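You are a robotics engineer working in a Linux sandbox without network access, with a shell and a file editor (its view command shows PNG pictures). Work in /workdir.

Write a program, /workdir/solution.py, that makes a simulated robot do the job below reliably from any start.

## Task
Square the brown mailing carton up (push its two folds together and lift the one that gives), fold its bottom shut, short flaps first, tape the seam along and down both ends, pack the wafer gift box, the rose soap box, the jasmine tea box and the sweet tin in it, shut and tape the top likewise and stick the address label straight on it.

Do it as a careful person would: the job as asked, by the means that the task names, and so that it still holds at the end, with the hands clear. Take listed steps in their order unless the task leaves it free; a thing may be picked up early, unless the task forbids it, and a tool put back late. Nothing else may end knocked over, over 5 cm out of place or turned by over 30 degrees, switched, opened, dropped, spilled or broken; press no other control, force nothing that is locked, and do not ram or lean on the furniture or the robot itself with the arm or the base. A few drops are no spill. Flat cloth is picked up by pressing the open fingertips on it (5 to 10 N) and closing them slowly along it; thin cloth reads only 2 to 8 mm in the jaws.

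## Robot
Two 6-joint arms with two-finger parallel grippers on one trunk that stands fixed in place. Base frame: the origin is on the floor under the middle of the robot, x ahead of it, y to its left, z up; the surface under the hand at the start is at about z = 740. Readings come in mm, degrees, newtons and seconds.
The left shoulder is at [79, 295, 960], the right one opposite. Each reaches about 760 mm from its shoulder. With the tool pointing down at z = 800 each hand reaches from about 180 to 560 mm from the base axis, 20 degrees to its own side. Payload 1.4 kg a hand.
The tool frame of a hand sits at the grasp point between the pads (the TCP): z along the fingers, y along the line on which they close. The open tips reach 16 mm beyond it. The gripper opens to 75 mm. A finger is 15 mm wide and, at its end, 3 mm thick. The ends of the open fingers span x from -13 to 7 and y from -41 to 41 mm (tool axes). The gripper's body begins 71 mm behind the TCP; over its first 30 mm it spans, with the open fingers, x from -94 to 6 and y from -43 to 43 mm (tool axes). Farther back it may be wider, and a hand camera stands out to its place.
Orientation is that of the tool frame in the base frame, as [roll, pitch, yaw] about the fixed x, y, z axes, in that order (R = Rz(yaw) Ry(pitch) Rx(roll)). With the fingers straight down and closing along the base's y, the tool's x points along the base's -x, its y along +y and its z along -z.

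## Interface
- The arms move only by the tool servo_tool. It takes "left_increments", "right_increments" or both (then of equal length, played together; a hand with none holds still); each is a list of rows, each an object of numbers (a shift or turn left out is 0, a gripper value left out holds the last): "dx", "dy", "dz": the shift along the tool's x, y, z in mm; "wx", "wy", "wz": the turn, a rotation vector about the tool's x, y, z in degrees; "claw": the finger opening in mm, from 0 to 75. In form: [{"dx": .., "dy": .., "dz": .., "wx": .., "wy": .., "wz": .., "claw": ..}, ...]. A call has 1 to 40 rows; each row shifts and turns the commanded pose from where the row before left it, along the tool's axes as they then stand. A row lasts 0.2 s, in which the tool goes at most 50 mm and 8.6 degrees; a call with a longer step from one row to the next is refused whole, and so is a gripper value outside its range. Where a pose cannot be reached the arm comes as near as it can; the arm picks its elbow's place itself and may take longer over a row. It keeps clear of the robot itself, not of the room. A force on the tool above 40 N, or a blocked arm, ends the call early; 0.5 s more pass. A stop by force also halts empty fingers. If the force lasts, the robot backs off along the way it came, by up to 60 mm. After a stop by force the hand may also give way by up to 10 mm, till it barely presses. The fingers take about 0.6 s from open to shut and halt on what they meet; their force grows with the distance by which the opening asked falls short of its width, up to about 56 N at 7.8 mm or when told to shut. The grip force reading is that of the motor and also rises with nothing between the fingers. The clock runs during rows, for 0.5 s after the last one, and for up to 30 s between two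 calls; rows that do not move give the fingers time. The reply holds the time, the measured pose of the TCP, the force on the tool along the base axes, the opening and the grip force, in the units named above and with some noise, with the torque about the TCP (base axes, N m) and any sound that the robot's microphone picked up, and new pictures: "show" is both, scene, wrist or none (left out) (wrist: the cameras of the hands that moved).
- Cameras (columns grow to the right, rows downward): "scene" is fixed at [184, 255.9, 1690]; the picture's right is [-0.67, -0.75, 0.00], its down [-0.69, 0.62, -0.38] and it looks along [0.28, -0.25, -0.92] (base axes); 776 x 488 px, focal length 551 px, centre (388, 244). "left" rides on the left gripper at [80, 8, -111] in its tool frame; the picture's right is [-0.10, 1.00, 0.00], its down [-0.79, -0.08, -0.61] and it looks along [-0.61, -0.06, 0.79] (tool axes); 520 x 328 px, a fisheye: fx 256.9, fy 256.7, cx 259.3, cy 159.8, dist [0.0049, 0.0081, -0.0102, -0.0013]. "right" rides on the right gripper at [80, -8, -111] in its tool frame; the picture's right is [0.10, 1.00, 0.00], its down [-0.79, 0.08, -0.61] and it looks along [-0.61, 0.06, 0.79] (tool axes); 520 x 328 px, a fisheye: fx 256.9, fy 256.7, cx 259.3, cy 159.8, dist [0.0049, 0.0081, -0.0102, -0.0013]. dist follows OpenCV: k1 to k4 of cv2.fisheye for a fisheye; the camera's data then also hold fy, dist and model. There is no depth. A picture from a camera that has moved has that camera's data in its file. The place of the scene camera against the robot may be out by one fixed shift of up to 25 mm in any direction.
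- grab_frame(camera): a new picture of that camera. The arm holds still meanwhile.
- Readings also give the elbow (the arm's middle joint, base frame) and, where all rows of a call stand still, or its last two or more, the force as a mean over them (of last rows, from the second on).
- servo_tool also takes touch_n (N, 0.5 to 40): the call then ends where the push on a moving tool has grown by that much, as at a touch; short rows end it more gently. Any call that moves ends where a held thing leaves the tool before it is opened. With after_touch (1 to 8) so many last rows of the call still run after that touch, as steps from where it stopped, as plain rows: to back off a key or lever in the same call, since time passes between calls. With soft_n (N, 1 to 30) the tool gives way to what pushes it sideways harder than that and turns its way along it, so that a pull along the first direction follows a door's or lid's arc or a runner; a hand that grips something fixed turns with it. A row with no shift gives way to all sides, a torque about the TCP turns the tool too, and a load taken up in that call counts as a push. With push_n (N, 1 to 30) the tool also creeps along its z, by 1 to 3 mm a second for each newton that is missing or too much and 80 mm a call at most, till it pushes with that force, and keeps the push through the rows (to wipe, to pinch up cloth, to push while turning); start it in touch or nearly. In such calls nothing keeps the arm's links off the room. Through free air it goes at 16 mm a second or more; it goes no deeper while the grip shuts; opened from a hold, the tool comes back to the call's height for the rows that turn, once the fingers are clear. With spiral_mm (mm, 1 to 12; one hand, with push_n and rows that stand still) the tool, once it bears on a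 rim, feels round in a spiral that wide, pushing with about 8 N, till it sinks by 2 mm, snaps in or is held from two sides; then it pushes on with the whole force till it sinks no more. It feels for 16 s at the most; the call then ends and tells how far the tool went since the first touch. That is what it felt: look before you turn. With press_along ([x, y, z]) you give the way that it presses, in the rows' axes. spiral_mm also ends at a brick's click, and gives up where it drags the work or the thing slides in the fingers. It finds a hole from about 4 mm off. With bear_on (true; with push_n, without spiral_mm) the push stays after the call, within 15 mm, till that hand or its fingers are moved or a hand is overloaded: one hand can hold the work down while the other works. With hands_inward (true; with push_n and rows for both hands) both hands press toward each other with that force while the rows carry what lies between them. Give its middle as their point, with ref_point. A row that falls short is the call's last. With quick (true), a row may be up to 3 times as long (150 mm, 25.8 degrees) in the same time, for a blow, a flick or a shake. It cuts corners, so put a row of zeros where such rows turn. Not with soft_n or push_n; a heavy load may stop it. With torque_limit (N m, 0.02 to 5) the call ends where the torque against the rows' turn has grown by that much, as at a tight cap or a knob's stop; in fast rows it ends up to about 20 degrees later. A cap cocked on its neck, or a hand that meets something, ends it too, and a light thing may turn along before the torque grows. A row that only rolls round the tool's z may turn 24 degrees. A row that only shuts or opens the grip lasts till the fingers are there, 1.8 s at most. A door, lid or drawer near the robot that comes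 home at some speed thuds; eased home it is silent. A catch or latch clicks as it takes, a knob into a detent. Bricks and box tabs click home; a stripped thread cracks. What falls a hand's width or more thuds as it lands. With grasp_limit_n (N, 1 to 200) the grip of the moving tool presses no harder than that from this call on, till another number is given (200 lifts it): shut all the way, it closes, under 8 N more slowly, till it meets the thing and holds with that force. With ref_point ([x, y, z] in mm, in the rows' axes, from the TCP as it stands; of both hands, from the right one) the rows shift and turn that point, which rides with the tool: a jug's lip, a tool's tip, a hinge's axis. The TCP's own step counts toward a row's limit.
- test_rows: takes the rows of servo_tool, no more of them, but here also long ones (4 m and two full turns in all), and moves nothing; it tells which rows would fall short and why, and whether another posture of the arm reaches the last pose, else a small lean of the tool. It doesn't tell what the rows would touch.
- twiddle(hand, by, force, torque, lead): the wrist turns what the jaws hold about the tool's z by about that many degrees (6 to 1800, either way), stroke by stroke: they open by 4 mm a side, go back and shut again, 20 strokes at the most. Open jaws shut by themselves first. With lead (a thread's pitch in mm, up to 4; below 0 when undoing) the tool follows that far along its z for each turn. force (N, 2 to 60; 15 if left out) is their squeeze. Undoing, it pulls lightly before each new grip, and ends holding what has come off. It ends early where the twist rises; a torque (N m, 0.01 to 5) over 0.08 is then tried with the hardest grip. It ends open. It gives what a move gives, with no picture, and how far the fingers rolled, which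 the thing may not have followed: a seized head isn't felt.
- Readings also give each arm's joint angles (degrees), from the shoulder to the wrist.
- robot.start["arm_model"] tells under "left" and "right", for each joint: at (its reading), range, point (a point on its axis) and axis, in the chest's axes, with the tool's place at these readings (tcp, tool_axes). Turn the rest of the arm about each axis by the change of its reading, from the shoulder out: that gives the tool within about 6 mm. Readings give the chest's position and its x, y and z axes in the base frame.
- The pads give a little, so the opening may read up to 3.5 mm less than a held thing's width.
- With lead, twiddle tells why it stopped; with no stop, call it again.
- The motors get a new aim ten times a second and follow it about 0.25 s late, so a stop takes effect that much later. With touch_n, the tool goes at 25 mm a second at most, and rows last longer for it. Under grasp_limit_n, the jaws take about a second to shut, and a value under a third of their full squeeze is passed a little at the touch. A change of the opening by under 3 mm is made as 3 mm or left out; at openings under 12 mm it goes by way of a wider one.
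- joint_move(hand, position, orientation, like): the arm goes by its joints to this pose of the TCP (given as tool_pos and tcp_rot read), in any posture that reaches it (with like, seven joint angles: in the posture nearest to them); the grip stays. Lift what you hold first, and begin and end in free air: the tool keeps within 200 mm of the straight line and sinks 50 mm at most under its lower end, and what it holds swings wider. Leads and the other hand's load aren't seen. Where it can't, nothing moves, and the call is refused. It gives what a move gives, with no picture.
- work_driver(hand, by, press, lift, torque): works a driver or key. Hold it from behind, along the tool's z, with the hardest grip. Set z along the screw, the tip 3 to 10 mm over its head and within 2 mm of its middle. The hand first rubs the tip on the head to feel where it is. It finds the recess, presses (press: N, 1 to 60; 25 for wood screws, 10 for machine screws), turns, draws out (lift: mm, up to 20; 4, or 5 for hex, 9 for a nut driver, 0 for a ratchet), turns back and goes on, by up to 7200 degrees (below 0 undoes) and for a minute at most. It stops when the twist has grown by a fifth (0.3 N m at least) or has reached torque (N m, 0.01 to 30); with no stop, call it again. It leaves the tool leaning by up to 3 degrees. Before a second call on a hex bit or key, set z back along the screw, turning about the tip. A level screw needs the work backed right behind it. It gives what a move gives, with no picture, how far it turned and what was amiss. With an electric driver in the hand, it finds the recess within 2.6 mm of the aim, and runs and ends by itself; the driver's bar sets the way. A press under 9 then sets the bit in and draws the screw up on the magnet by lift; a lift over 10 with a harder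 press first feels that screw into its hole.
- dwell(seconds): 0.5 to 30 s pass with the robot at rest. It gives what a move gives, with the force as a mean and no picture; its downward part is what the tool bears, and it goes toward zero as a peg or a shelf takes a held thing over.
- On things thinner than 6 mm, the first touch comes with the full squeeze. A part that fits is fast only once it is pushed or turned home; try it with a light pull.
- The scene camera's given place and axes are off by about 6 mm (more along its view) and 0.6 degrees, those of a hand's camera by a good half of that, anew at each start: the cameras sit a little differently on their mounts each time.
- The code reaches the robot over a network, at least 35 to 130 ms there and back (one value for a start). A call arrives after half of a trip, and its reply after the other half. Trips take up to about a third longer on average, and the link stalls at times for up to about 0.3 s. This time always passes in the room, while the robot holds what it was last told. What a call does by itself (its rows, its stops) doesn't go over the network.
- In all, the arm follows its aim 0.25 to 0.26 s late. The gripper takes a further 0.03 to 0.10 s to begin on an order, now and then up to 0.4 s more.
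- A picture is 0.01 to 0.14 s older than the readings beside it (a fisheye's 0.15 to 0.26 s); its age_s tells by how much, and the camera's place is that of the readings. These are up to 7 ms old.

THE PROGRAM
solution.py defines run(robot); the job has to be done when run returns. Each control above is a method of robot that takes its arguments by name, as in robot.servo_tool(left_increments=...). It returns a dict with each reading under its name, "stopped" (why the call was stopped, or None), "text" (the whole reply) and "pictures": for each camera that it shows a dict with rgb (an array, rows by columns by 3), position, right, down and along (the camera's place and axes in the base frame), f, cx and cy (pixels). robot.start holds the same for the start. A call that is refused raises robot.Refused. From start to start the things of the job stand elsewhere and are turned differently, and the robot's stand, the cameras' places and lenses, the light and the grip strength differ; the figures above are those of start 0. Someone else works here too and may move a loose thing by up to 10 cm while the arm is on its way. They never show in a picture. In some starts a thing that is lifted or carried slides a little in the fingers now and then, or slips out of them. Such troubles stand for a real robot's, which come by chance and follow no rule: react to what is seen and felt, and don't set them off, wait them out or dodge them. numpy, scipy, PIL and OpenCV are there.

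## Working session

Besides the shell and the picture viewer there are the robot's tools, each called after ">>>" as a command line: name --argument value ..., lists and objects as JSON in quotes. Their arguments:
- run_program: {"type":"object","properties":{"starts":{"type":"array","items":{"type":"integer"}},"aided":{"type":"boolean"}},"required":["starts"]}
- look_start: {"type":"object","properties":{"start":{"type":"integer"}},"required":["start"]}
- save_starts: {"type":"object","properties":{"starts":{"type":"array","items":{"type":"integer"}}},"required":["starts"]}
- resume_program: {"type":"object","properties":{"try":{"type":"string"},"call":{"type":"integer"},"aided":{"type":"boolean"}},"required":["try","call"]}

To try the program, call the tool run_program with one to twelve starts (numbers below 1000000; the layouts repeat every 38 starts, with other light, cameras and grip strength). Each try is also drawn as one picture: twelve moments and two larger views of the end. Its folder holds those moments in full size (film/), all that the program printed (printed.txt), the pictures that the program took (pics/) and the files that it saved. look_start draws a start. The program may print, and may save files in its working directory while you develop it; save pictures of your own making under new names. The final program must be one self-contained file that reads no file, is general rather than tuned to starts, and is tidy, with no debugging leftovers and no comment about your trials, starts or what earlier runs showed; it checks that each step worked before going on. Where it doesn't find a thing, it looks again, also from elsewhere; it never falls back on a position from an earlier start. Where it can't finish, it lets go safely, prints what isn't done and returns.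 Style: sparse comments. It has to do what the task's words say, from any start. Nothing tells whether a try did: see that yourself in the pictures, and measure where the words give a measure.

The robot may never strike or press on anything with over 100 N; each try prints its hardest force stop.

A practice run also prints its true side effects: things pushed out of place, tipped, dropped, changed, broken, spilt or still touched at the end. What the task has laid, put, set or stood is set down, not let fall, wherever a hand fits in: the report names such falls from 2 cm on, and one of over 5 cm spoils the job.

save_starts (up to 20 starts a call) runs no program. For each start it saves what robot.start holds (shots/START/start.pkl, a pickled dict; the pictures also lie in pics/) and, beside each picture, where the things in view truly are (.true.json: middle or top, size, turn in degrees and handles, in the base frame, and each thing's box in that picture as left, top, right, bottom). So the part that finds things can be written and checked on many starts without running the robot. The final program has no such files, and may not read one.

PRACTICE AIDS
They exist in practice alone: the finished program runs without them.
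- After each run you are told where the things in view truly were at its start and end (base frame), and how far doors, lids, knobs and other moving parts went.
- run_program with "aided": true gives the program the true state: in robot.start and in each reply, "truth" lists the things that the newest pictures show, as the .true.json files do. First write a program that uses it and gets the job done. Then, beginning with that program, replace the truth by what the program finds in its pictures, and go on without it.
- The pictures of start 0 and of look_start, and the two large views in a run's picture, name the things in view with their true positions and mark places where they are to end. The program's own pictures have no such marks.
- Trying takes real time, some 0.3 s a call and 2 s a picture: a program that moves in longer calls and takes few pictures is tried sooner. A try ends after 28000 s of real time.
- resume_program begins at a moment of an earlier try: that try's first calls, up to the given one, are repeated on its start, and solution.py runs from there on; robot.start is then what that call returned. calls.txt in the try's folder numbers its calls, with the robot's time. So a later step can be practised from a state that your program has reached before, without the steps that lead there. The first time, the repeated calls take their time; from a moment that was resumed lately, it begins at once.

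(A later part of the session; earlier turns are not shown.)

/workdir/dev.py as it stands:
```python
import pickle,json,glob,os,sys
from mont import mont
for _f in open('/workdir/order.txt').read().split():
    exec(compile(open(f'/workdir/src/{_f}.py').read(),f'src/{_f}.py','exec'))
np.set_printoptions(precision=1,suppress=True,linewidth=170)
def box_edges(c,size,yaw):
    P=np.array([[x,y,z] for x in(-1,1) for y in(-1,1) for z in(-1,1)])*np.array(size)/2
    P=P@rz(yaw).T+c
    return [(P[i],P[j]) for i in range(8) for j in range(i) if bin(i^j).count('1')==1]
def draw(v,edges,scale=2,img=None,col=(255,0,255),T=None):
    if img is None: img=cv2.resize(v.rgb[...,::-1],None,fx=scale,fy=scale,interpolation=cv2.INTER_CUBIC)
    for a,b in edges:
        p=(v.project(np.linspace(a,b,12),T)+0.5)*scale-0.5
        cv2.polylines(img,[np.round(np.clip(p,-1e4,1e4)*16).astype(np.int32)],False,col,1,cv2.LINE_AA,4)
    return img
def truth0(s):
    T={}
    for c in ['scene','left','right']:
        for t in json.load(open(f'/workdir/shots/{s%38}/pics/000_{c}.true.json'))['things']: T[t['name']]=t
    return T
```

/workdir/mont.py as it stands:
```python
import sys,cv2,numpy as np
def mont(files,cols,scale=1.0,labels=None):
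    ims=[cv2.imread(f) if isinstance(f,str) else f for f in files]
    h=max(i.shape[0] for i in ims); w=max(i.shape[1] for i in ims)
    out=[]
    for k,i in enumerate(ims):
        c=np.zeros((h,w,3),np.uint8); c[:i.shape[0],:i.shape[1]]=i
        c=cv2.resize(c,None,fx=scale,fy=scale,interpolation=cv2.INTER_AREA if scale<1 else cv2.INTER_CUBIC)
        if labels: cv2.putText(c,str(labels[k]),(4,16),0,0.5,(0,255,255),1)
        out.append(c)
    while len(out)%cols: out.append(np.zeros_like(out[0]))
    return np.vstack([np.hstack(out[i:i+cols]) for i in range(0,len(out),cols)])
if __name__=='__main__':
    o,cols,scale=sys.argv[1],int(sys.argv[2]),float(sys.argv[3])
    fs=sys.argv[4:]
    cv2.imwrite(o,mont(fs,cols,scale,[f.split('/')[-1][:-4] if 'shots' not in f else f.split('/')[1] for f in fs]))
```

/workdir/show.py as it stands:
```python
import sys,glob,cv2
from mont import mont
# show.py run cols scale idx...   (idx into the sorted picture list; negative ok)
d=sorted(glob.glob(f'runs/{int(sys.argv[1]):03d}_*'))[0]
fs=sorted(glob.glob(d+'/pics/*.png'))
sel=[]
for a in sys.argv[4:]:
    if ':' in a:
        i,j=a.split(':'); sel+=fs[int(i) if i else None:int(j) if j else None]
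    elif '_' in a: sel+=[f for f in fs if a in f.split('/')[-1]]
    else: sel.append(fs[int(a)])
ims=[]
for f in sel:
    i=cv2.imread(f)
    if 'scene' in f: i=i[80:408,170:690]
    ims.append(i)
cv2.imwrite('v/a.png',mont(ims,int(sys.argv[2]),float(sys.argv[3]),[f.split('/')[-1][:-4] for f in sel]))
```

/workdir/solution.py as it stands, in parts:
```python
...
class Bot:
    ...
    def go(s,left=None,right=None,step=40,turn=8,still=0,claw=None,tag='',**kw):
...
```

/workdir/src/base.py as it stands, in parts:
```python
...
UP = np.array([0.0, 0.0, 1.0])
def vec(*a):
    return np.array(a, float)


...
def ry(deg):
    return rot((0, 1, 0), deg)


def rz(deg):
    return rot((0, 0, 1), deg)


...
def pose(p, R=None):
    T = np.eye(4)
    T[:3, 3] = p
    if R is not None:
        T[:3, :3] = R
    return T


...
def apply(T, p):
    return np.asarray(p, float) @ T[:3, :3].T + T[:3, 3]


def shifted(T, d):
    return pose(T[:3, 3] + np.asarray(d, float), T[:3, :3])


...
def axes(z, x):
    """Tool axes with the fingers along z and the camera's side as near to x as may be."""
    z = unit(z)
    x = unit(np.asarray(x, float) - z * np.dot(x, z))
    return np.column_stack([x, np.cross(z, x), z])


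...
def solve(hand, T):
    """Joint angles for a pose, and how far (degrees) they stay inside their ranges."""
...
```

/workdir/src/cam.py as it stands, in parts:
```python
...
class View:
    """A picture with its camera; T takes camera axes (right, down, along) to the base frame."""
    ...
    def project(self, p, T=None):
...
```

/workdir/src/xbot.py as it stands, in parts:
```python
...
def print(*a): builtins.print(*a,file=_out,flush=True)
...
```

>>> resume_program --try "007_start0" --call 26 --aided true

```text
start 0: the program ran to its end; ended at 69 s after 12 calls; force stops 0; side effects: none; picture: runs/010_start0/film.png
truly, at the start (base frame, mm): wafer gift box middle [612.0, 263.0, 757.0], turned 159.0 degrees; brown mailing carton inside top [342.0, 15.0, 818.0], turned -107.0 degrees; rose soap box middle [601.0, -78.0, 755.0], turned -165.0 degrees; jasmine tea box middle [581.0, 135.0, 759.0], turned 31.0 degrees; sweet tin middle [616.0, 22.0, 757.0], turned 54.0 degrees; address label middle [376.0, 350.0, 815.0], turned -86.0 degrees; brown mailing carton back wall middle [340.0, -141.0, 751.0], turned to 178.0 degrees (shut 90.0, open 0.0); brown mailing carton back bottom flap middle [255.0, -115.0, 751.0], turned to 0.0 degrees (shut 90.0, open 0.0); label feeder middle [402.0, 352.0, 777.0], turned -86.0 degrees; brown mailing carton back top flap middle [425.0, -167.0, 751.0], turned to 0.0 degrees (shut 90.0, open 0.0); brown mailing carton front bottom flap middle [300.0, 28.0, 742.0], turned to 0.0 degrees (shut 90.0, open 0.0); brown mailing carton left wall middle [394.0, 31.0, 748.0], turned to 2.0 degrees (shut 90.0, open 0.0); brown mailing carton left bottom flap middle [312.0, 56.0, 748.0], turned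 to 0.0 degrees (shut 90.0, open 0.0); brown mailing carton front top flap middle [470.0, -24.0, 742.0], turned to 0.0 degrees (shut 90.0, open 0.0); brown mailing carton left top flap middle [475.0, 6.0, 748.0], turned to 0.0 degrees (shut 90.0, open 0.0); red tape gun middle [500.0, -383.0, 769.0], turned 11.0 degrees
truly, at the end (base frame, mm): brown mailing carton middle [388.0, 29.0, 742.0], turned -100.0 degrees; wafer gift box middle [612.0, 263.0, 757.0], turned 159.0 degrees; rose soap box middle [605.0, -80.0, 755.0], turned -165.0 degrees; jasmine tea box middle [608.0, 164.0, 759.0], turned 8.0 degrees; sweet tin middle [616.0, 22.0, 757.0], turned 54.0 degrees; address label middle [376.0, 350.0, 815.0], turned -86.0 degrees; brown mailing carton left wall middle [403.0, 117.0, 817.0], turned to 76.5 degrees (shut 90.0, open 0.0); brown mailing carton right top flap middle [451.0, -107.0, 816.0], turned to 0.7 degrees (shut 90.0, open 0.0); brown mailing carton left bottom flap middle [320.0, 132.0, 817.0], turned to -0.0 degrees (shut 90.0, open 0.0); brown mailing carton right wall middle [367.0, -93.0, 816.0], turned to 76.5 degrees (shut 90.0, open 0.0); brown mailing carton left top flap middle [487.0, 102.0, 817.0], turned to 1.3 degrees (shut 90.0, open 0.0); brown mailing carton back top flap middle [470.0, -20.0, 891.0], turned to 0.0 degrees (shut 90.0, open 0.0); brown mailing carton back wall middle [382.0, -5.0, 891.0], turned to 103.5 degrees (shut 90.0, open 0.0); brown mailing carton right bottom flap middle [283.0, -79.0, 816.0], turned to -0.0 degrees (shut 90.0, open 0.0); brown mailing carton back bottom flap middle [295.0, 10.0, 891.0], turned to 0.0 degrees (shut 90.0, open 0.0); brown mailing carton front bottom flap middle [301.0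, 44.0, 742.0], turned to 0.0 degrees (shut 90.0, open 0.0)
truly, parts that move: brown mailing carton back wall turns from 90 (shut) to 0 (open) degrees: 178 at the start, 91.5 to 178 on the way, 103.5 at the end; brown mailing carton back bottom flap turns from 90 (shut) to 0 (open) degrees: 0 at the start, 0 to 0 on the way, 0 at the end; brown mailing carton back top flap turns from 90 (shut) to 0 (open) degrees: 0 at the start, 0 to 0 on the way, 0 at the end; brown mailing carton front bottom flap turns from 90 (shut) to 0 (open) degrees: 0 at the start, 0 to 0 on the way, 0 at the end; brown mailing carton left wall turns from 90 (shut) to 0 (open) degrees: 2 at the start, 2 to 88.5 on the way, 76.5 at the end; brown mailing carton left bottom flap turns from 90 (shut) to 0 (open) degrees: 0 at the start, 0 to 0 on the way, -0 at the end; brown mailing carton front top flap turns from 90 (shut) to 0 (open) degrees: 0 at the start, 0 to 0.3 on the way, 0.2 at the end; brown mailing carton left top flap turns from 90 (shut) to 0 (open) degrees: 0 at the start, 0 to 1.4 on the way, 1.3 at the end
```

```bash
cd /workdir; d=$(ls -d runs/* | tail -1); echo $d; cat $d/out.txt; python3 show.py 10 4 0.7 -8:
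```

```text
runs/010_start0
#27  l t 44.6 [437.  195.4 888.1] err [0.7 2.8 1.1] [ 0.3 -0.2  0.2] F [-6.5 -0.4  0. ] op 0.0
#27  r t 44.6 [ 343.9 -137.   887.1] err [ 1.8 -1.1  0.1] [-0.1 -0.1 -0. ] F [-0.5  0.1  0.7] op 0.0
#28  l t 45.8 [429.5 168.9 826.2] err [0.1 0.3 1.2] [ 0.3 -0.5 -0.1] F [0.  0.1 0.2] op 0.0
#28  r t 45.8 [ 350.3 -112.9  827.5] err [ 1.3 -1.1  2.5] [ 0.2 -0.7  0. ] F [-0.1 -0.4  1.2] op 0.0
#29  l t 47.9 [427.3 141.4 822.1] err [ 9.2 12.2 -2.9] [ 0.5 -1.5  1.2] F [ 3.4  5.  -0.6] op 0.0
#29  r t 47.9 [357.4 -82.5 815.3] err [ -2.9 -10.1  -9.7] [-1.9  1.4 -1.6] F [-2.1 -5.2 -0.2] op 0.0
    TRUTH bbf=0 btf=0 bw=100 lbf=0 ltf=1 lw=79 rbf=0 rtf=0 rw=79 [('c', [396.0, 38.0, 742.0], -105.0, 0)]
#30  l t 49.5 [413.1 125.1 841.7] err [ 3.4  5.6 -3.3] [0.7 0.2 0.7] F [ 3.3  2.9 -1.1] op 0.0
#30  r t 49.5 [379.1 -93.1 836.6] err [-1.4 -5.  -8.4] [-1.6  0.9 -1.4] F [-1.2 -1.4 -1.7] op 0.0
    TRUTH bbf=0 btf=0 bw=123 lbf=0 ltf=1 lw=56 rbf=0 rtf=0 rw=56 [('c', [405.0, 44.0, 757.0], -99.0, 8)]
#31  l t 51.1 [411.4 108.6 833.1] err [6.4 3.7 8.1] [-1.2 -1.   0.2] F [2.2 2.4 1.8] op 0.0
#31  r t 51.1 [ 405.  -108.1  821.4] err [-0.  -3.2 -3.6] [-1.1  0.4 -0.9] F [-2.2 -1.   0.6] op 0.0
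    TRUTH bbf=0 btf=0 bw=133 lbf=0 ltf=1 lw=46 rbf=0 rtf=0 rw=46 [('c', [415.0, 42.0, 755.0], -92.0, 7)]
#32  l t 52.8 [405.  144.6 826.9] err [-0.  -1.3  1.9] [ 0.4 -0.1  0. ] F [-2.2 -1.3  0.1] op 0.0
#32  r t 52.8 [ 404.1 -145.4  825.8] err [-0.9  0.5  0.8] [-0.1 -0.2 -0. ] F [-1.1  0.2  0.5] op 0.0
#33  l t 56.3 [412.2 151.8 830. ] err [ 3.8  2.4 10.9] [-0.3 -2.8 -0.3] F [-1.5  0.6  4.7] op 54.6
#33  r t 56.3 [ 410.7 -150.1  821.4] err [ 2.3 -0.7  2.3] [-0.2 -0.5  0. ] F [ 0.6 -0.5  0.7] op 54.6
    TRUTH btf=0 bw=116 ftf=0 lbf=0 ltf=1 lw=63 rbf=0 rtf=0 rw=63 [('c', [413.0, 41.0, 742.0], -92.0, 0)]
#34  l t 58.5 [412.9 105.  826.5] err [4.5 2.6 7.4] [-0.6 -1.2  0.2] F [-0.6  2.4  2.9] op 54.6
#34  r t 58.5 [ 413.9 -106.1  821.5] err [ 5.5 -3.7  2.4] [-0.4 -0.7 -1.1] F [-0.9 -2.5  2.4] op 54.3
    TRUTH bbf=0 bw=133 ftf=0 lbf=0 ltf=1 lw=46 rbf=0 rtf=0 rw=46 [('c', [431.0, 12.0, 778.0], -79.0, 20)]
#35  l t 61.8 [390.  103.6 906.6] err [ 0.3  1.2 -0.3] [ 0.5 -0.1  0.2] F [-1.8  0.2  0.2] op 54.6
#35  r t 61.8 [ 389.3 -104.4  905.1] err [-0.4 -2.  -1.8] [-0.9 -0.1 -0.2] F [-1.5 -0.3  0. ] op 54.6
    TRUTH bbf=0 btf=0 bw=126 lbf=0 ltf=1 lw=53 rbf=0 rtf=0 rw=53 [('c', [406.0, 26.0, 782.0], -90.0, 22)]
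#36  l t 64.6 [394.4 102.5 886.9] err [3.3 0.1 5.3] [-1.  -0.4  0.8] F [-1.7  0.7  1.1] op 54.6
#36  r t 64.6 [ 390.  -103.4  879.1] err [-1.1 -1.  -2.5] [-1.  -0.4  0.7] F [-2.8 -0.3  0.2] op 54.6
    TRUTH btf=0 bw=135 fbf=0 lbf=0 ltf=1 lw=44 rbf=0 rtf=0 rw=44 [('c', [389.0, 38.0, 784.0], -100.0, 24)]
#37  l t 66.3 [394.6 102.6 871.7] err [3.5 0.2 8.1] [-1.  -0.6  0.8] F [-0.8  0.2  2.3] op 54.6
#37  r t 66.3 [ 389.5 -103.7  861.6] err [-1.6 -1.3 -2. ] [-1.  -0.4  0.6] F [-0.3 -1.2  0.2] op 54.6
    TRUTH btf=0 bw=136 fbf=0 lbf=0 ltf=1 lw=43 rbf=0 rtf=0 rw=43 [('c', [389.0, 37.0, 781.0], -100.0, 22)]
#38  l t 68.5 [392.2 148.5 866.8] err [ 1.1 -0.9  3.2] [-0.3  0.   0.4] F [-2.  -0.8  1. ] op 54.6
#38  r t 68.5 [ 391.4 -148.2  866.1] err [0.3 1.2 2.5] [0. 0. 0.] F [-2.   0.9  0.5] op 54.6
    TRUTH bbf=0 btf=0 bw=103 lbf=0 ltf=1 lw=76 rbf=0 rtf=0 rw=76 [('c', [388.0, 29.0, 742.0], -100.0, 0)]
```

View /workdir/v/a.png

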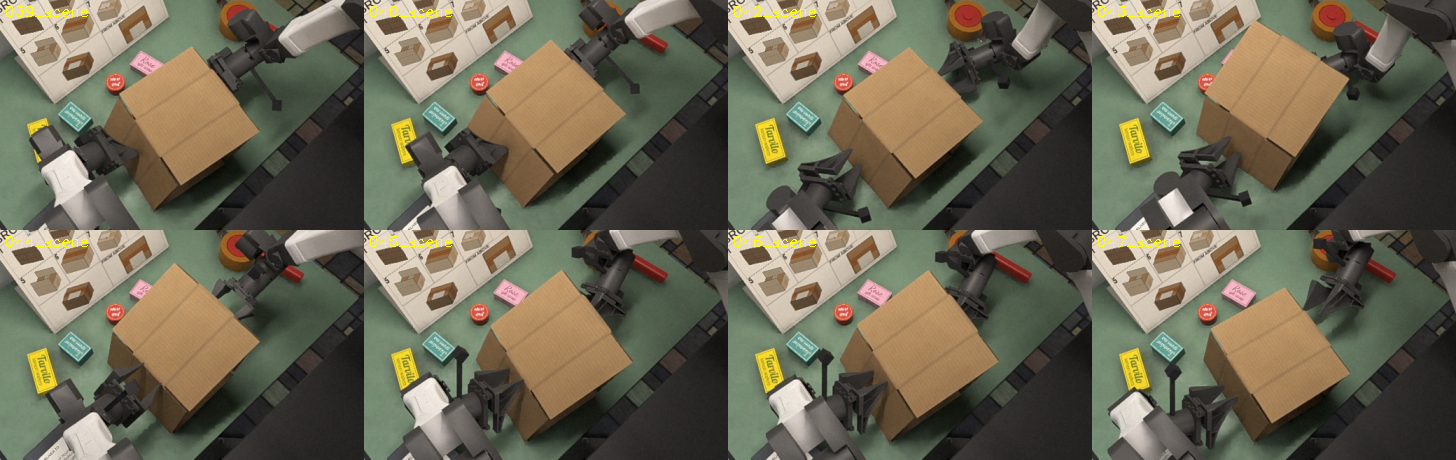

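```bash
cd /workdir
cat > src/x.py <<'EOF'
C=pose((394,28,740),rz(-16))
def tipT(phi,delta,gam,sgn,y=0,r=58,lift=0):
    B=C@pose((125,0,lift),ry(phi))@pose((-125,0,0))
    F=B@pose((-50.5,y-4,153),ry(delta))   # flap along -x
    z=vec(np.cos(np.radians(gam)),np.sin(np.radians(gam)),0)
    return F@pose((-r,0,0),axes(z,sgn*np.cross(UP,z)))
def main(b):
    g,s=45,1
    b.go(right=shifted(tipT(0,35,g,s),(-30,-30,20)),claw=50)
    T=tipT(0,35,g,s); p=tipT(0,0,g,s)[:3,3]; T=pose(p,T[:3,:3])
    b.go(right=[T@pose((0,0,-45)),T],step=20,still=2,show='both')
    b.go(right=tipT(0,35,g,s),step=10,claw=0,still=3,show='both')
    for phi,d in ((15,30),(30,25),(45,20),(60,15),(75,5),(90,-5)):
        b.go(right=tipT(phi,d,g,s),step=15,still=1,show='scene')
    b.go(right=b.cmd['right'],claw=40,still=3,show='scene')
if __name__=='__main__':
  for g in (0,20,45,60):
    for s in (1,-1):
        print(g,s,[ (phi,[(d) for d in range(-40,61,10) if solve('right',tipT(phi,d,g,s))[1]>2][::1]) for phi in (0,45,90)])
EOF
cat src/base.py src/x.py > /tmp/t.py; python3 /tmp/t.py
```

```text
0 1 [(0, []), (45, [-40]), (90, [])]
0 -1 [(0, [10, 20, 30, 40, 50, 60]), (45, [-40, -30, -20, -10, 0]), (90, [])]
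20 1 [(0, []), (45, [-40, -30]), (90, [])]
20 -1 [(0, [0, 10, 20, 30, 40, 50, 60]), (45, [-40, -30, -20, -10, 0, 10, 20]), (90, [-40])]
45 1 [(0, [20]), (45, [-40, -30, -20, -10]), (90, [-40])]
45 -1 [(0, [10, 20, 30, 40, 50, 60]), (45, [-40, -30, -20, -10, 0, 10, 20, 30, 40, 50]), (90, [-40, -30])]
60 1 [(0, []), (45, [-40, -30, -20, -10]), (90, [])]
60 -1 [(0, [20, 30, 40, 50, 60]), (45, [-40, -30, -20, -10, 0, 10, 20, 30, 40, 50, 60]), (90, [-40, -30, -20])]
```

```bash
cd /workdir; cat > src/x.py <<'EOF'
C=pose((394,28,740),rz(-16))
def tipT(phi,delta,gam,sgn,y=0,r=58,lift=0,back=0):
    B=C@pose((125-back,0,lift),ry(phi))@pose((-125,0,0))
    F=B@pose((-50.5,y-4,153),ry(delta))   # flap along -x
    z=vec(np.cos(np.radians(gam)),np.sin(np.radians(gam)),0)
    return F@pose((-r,0,0),axes(z,sgn*np.cross(UP,z)))
def main(b):
    g,s=45,-1
    T=tipT(0,25,g,s); p=tipT(0,5,g,s)[:3,3]; T=pose(p,T[:3,:3])
    b.go(right=T@pose((0,0,-75)),claw=50)
    b.go(right=[T],step=20,still=2,show='both')
    b.go(right=tipT(0,25,g,s),step=10,claw=0,still=3,show='both')
    for phi,d in ((15,25),(30,25),(45,20),(60,10)):
        b.go(right=tipT(phi,d,g,s),step=15,still=1,show='scene')
    b.go(right=tipT(70,5,g,s,lift=25,back=60),step=15,still=1,show='scene')
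    b.go(right=tipT(90,-5,g,s,lift=35,back=190),step=15,still=3,show='scene')
    b.go(right=tipT(90,-5,g,s,lift=0,back=190),step=10,still=3,show='scene')
    b.go(right=b.cmd['right'],claw=40,still=3,show='scene')
EOF
python3 xb.py 7 26
```

```text
resume at t 43.1
dry run done
```

>>> resume_program --try "007_start0" --call 26 --aided true

```text
start 0: the program ran to its end; ended at 65 s after 11 calls; force stops 0; side effects: parcel back bottom is still touched; picture: runs/011_start0/film.png
truly, at the start (base frame, mm): wafer gift box middle [612.0, 263.0, 757.0], turned 159.0 degrees; brown mailing carton inside top [342.0, 15.0, 818.0], turned -107.0 degrees; rose soap box middle [601.0, -78.0, 755.0], turned -165.0 degrees; jasmine tea box middle [581.0, 135.0, 759.0], turned 31.0 degrees; sweet tin middle [616.0, 22.0, 757.0], turned 54.0 degrees; address label middle [376.0, 350.0, 815.0], turned -86.0 degrees; brown mailing carton back wall middle [340.0, -141.0, 751.0], turned to 178.0 degrees (shut 90.0, open 0.0); brown mailing carton back bottom flap middle [255.0, -115.0, 751.0], turned to 0.0 degrees (shut 90.0, open 0.0); label feeder middle [402.0, 352.0, 777.0], turned -86.0 degrees; brown mailing carton back top flap middle [425.0, -167.0, 751.0], turned to 0.0 degrees (shut 90.0, open 0.0); brown mailing carton front bottom flap middle [300.0, 28.0, 742.0], turned to 0.0 degrees (shut 90.0, open 0.0); brown mailing carton left wall middle [394.0, 31.0, 748.0], turned to 2.0 degrees (shut 90.0, open 0.0); brown mailing carton left bottom flap middle [312.0, 56.0, 748.0], turned to 0.0 degrees (shut 90.0, open 0.0); brown mailing carton front top flap middle [470.0, -24.0, 742.0], turned to 0.0 degrees (shut 90.0, open 0.0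); brown mailing carton left top flap middle [475.0, 6.0, 748.0], turned to 0.0 degrees (shut 90.0, open 0.0); red tape gun middle [500.0, -383.0, 769.0], turned 11.0 degrees
truly, at the end (base frame, mm): brown mailing carton middle [343.0, 41.0, 866.0], turned -104.0 degrees; wafer gift box middle [612.0, 263.0, 757.0], turned 159.0 degrees; brown mailing carton inside top [417.0, 22.0, 911.0], turned -104.0 degrees; rose soap box middle [601.0, -78.0, 755.0], turned -165.0 degrees; jasmine tea box middle [608.0, 164.0, 759.0], turned 8.0 degrees; sweet tin middle [616.0, 22.0, 757.0], turned 54.0 degrees; address label middle [376.0, 350.0, 815.0], turned -86.0 degrees; brown mailing carton back bottom flap middle [496.0, 4.0, 955.0], turned to -5.6 degrees (shut 90.0, open 0.0); brown mailing carton back wall middle [493.0, 5.0, 866.0], turned to 89.1 degrees (shut 90.0, open 0.0); brown mailing carton right bottom flap middle [391.0, -79.0, 951.0], turned to 1.4 degrees (shut 90.0, open 0.0); brown mailing carton left bottom flap middle [444.0, 127.0, 951.0], turned to 0.0 degrees (shut 90.0, open 0.0); brown mailing carton front bottom flap middle [344.0, 41.0, 955.0], turned to 1.1 degrees (shut 90.0, open 0.0); brown mailing carton left wall middle [444.0, 127.0, 866.0], turned to 90.9 degrees (shut 90.0, open 0.0); brown mailing carton right wall middle [391.0, -80.0, 866.0], turned to 90.9 degrees (shut 90.0, open 0.0); label feeder middle [402.0, 352.0, 777.0], turned -86.0 degrees; brown mailing carton left top flap middle [444.0, 126.0, 782.0], turned to 1.2 degrees (shut 90.0, open 0.0)
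truly, parts that move: brown mailing carton back wall turns from 90 (shut) to 0 (open) degrees: 178 at the start, 84.7 to 178 on the way, 89.1 at the end; brown mailing carton back bottom flap turns from 90 (shut) to 0 (open) degrees: 0 at the start, -21.4 to 1.4 on the way, -5.6 at the end; brown mailing carton back top flap turns from 90 (shut) to 0 (open) degrees: 0 at the start, 0 to 0 on the way, 0 at the end; brown mailing carton front bottom flap turns from 90 (shut) to 0 (open) degrees: 0 at the start, 0 to 1.1 on the way, 1.1 at the end; brown mailing carton left wall turns from 90 (shut) to 0 (open) degrees: 2 at the start, 2 to 95.3 on the way, 90.9 at the end; brown mailing carton left bottom flap turns from 90 (shut) to 0 (open) degrees: 0 at the start, 0 to 0 on the way, 0 at the end; brown mailing carton front top flap turns from 90 (shut) to 0 (open) degrees: 0 at the start, 0 to 0 on the way, 0 at the end; brown mailing carton left top flap turns from 90 (shut) to 0 (open) degrees: 0 at the start, 0 to 1.4 on the way, 1.2 at the end
```

```bash
cd /workdir; d=$(ls -d runs/* | tail -1); echo $d; cat $d/out.txt; python3 show.py 11 4 0.7 -10:-2
```

```text
runs/011_start0
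#27  r t 47.2 [228.4  15.8 922.9] err [ 0.4 -0.5  2.4] [ 0.5 -0.  -0.3] F [1.1 0.5 1.7] op 50.4
#28  r t 49.0 [288.6  51.8 901.7] err [-0.2 -2.2  3.6] [ 1.  -0.5 -0.1] F [-1.5 -1.5  1.6] op 50.4
    TRUTH bbf=1 btf=0 bw=90 fbf=1 lbf=0 ltf=1 lw=89 rbf=1 rw=89 [('c', [399.0, 36.0, 742.0], -110.0, 0)]
#29  r t 50.8 [296.2  55.3 934.3] err [ 2.4  2.7 16.8] [ 3.1 -2.7 -1.1] F [0.1 0.4 0.5] op 2.8
    TRUTH bbf=-20 bw=89 fbf=1 lbf=0 ltf=1 lw=90 rbf=1 rw=90 [('c', [395.0, 39.0, 745.0], -108.0, 2)]
#30  r t 52.7 [350.9  39.2 984.6] err [ 5.4  1.4 14.1] [ 1.7 -2.7 -0.9] F [-0.5  1.   0.2] op 2.8
    TRUTH bbf=-21 btf=0 bw=93 fbf=1 lbf=0 lw=86 rbf=1 rw=86 [('c', [399.0, 39.0, 777.0], -108.0, 18)]
#31  r t 54.7 [ 415.5   20.7 1021. ] err [ 7.   1.  13.2] [ 1.3 -3.3 -0.7] F [-0.6 -0.7  0.5] op 2.8
    TRUTH bbf=-18 btf=0 bw=94 fbf=1 lbf=0 ltf=1 lw=85 rbf=1 rw=85 [('c', [403.0, 40.0, 816.0], -108.0, 37)]
#32  r t 56.5 [ 477.1    2.  1030.7] err [2.9 1.2 5.8] [ 0.3 -1.7 -0.1] F [-1.5 -1.4 -0.3] op 2.5
    TRUTH bbf=-9 btf=0 bw=95 fbf=1 lbf=0 lw=84 rbf=1 rw=84 [('c', [403.0, 41.0, 852.0], -107.0, 58)]
#33  r t 58.2 [ 534.3  -15.9 1022.2] err [-2.7  1.3 -0.8] [-0.1  0.5  0.2] F [-1.9 -1.2 -2.3] op 2.5
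    TRUTH bbf=-7 btf=0 bw=96 fbf=1 lbf=0 lw=83 rbf=1 rw=83 [('c', [433.0, 31.0, 865.0], -106.0, 68)]
#34  r t 59.4 [ 520.7  -16.1 1034.3] err [-0.8 -3.4 -4. ] [-0.9  0.4 -0. ] F [-1.9 -0.5 -1.5] op 2.5
    TRUTH bbf=-8 btf=0 bw=96 fbf=1 lbf=0 lw=83 rbf=1 rw=83 [('c', [410.0, 32.0, 884.0], -106.0, 72)]
#35  r t 61.4 [ 474.6   -0.9 1003.1] err [ 2.  -2.2 -5.2] [-1.3  0.6 -0.4] F [ 2.2  0.9 -0. ] op 2.5
    TRUTH bbf=-8 btf=0 bw=96 fbf=1 lbf=0 lw=83 rbf=1 rw=83 [('c', [345.0, 51.0, 877.0], -106.0, 81)]
#36  r t 63.4 [482.9   5.9 984.5] err [10.3  4.6 11.2] [ 1.4 -2.6 -0.4] F [3.2 0.5 2.5] op 2.5
    TRUTH bbf=-2 bw=86 fbf=1 lbf=0 ltf=1 lw=93 rbf=1 rw=93 [('c', [347.0, 42.0, 870.0], -107.0, 85)]
#37  r t 65.2 [474.3   1.3 973.7] err [1.7 0.  0.4] [ 0.1 -0.3 -0.3] F [-0.6 -0.7 -0.4] op 39.5
    TRUTH bbf=-5 bw=89 fbf=1 lbf=0 ltf=1 lw=90 rbf=1 rw=90 [('c', [343.0, 41.0, 866.0], -104.0, 90)]
```

View /workdir/v/a.png

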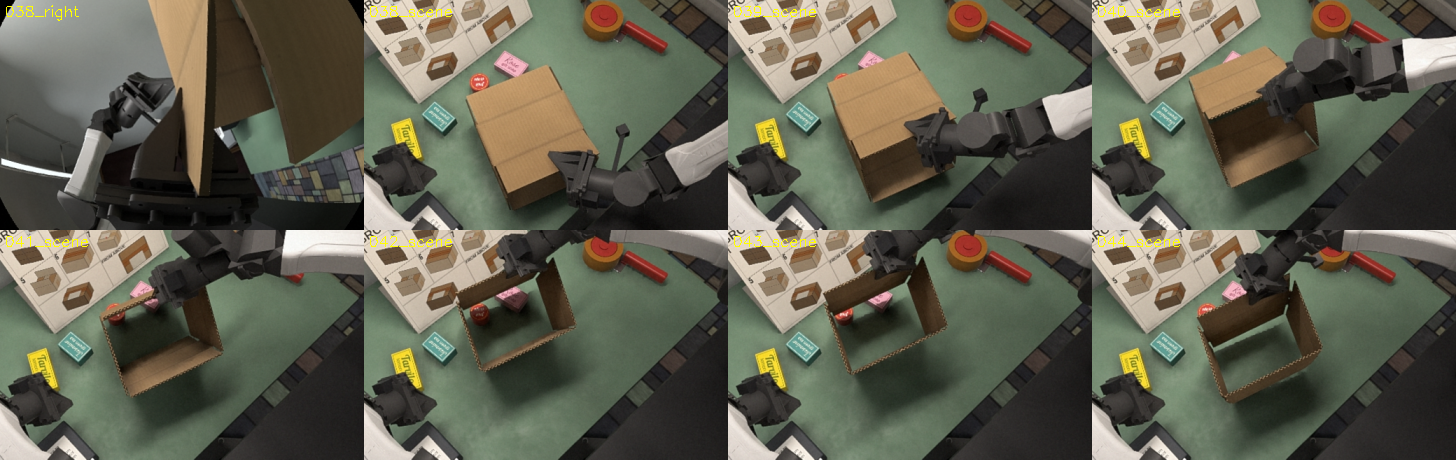

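```bash
cd /workdir
python3 - <<'EOF'
from dev import *
def rect(v,G,z,ext=(-170,170,-80,80),s=3):
    xs=np.arange(ext[0],ext[1],1/s); ys=np.arange(ext[3],ext[2],-1/s)
    X,Y=np.meshgrid(xs,ys); P=apply(G,np.stack([X,Y,0*X+z],-1)); p=v.project(P).astype(np.float32)
    im=cv2.remap(v.rgb[...,::-1],p[...,0],p[...,1],cv2.INTER_CUBIC)
    im=np.clip(im*1.4,0,255).astype(np.uint8)
    for x in range(-160,170,20):
        for y in range(-60,80,20): cv2.circle(im,(int((x-ext[0])*s),int((ext[3]-y)*s)),1 if (x%100 or y) else 3,(255,255,0),-1)
    return im
L=pickle.load(open('/workdir/runs/003_start0/log.pkl','rb'))
G=pose((500,-383,740),rz(11))
ims=[rect(View(L[i]['pictures']['right']),G,56,s=2.5) for i in (6,13)]
for s in (5,32):
    t=truth0(s)['red tape gun']; v=View(pickle.load(open(f'shots/{s}/start.pkl','rb'))['pictures']['scene'])
    ims.append(rect(v,pose((*t['centre'][:2],740),rz(t['yaw'])),56,s=2.5))
cv2.imwrite('v/a.png',mont(ims,2))
for s in range(38):
    t=truth0(s).get('red tape gun')
    if t: print(rz(-t['yaw'])@(np.array(t['handles'][0])-t['centre']),end=' ')
EOF
```

```text
[-93.1 -17.6   0. ] [-93.8 -17.4   0. ] [-93.8 -18.    0. ] [-93.9 -17.2   0. ] [-93.3 -17.8   0. ] [-93.5 -17.3   0. ] [-92.9 -16.6   0. ] [-93.1 -17.6   0. ] [-93.3 -17.3   0. ] [-93.2 -16.3   0. ] [-93.7 -17.7   0. ] [-93.8 -17.    0. ] [-93.5 -16.8   0. ] [-93.1 -16.3   0. ] [-94.3 -17.2   0. ] [-92.8 -17.    0. ] [-93.6 -17.9   0. ] [-94.  -17.6   0. ] [-94. -18.   0.] [-93.5 -16.8   0. ] [-94.3 -17.2   0. ] 
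```

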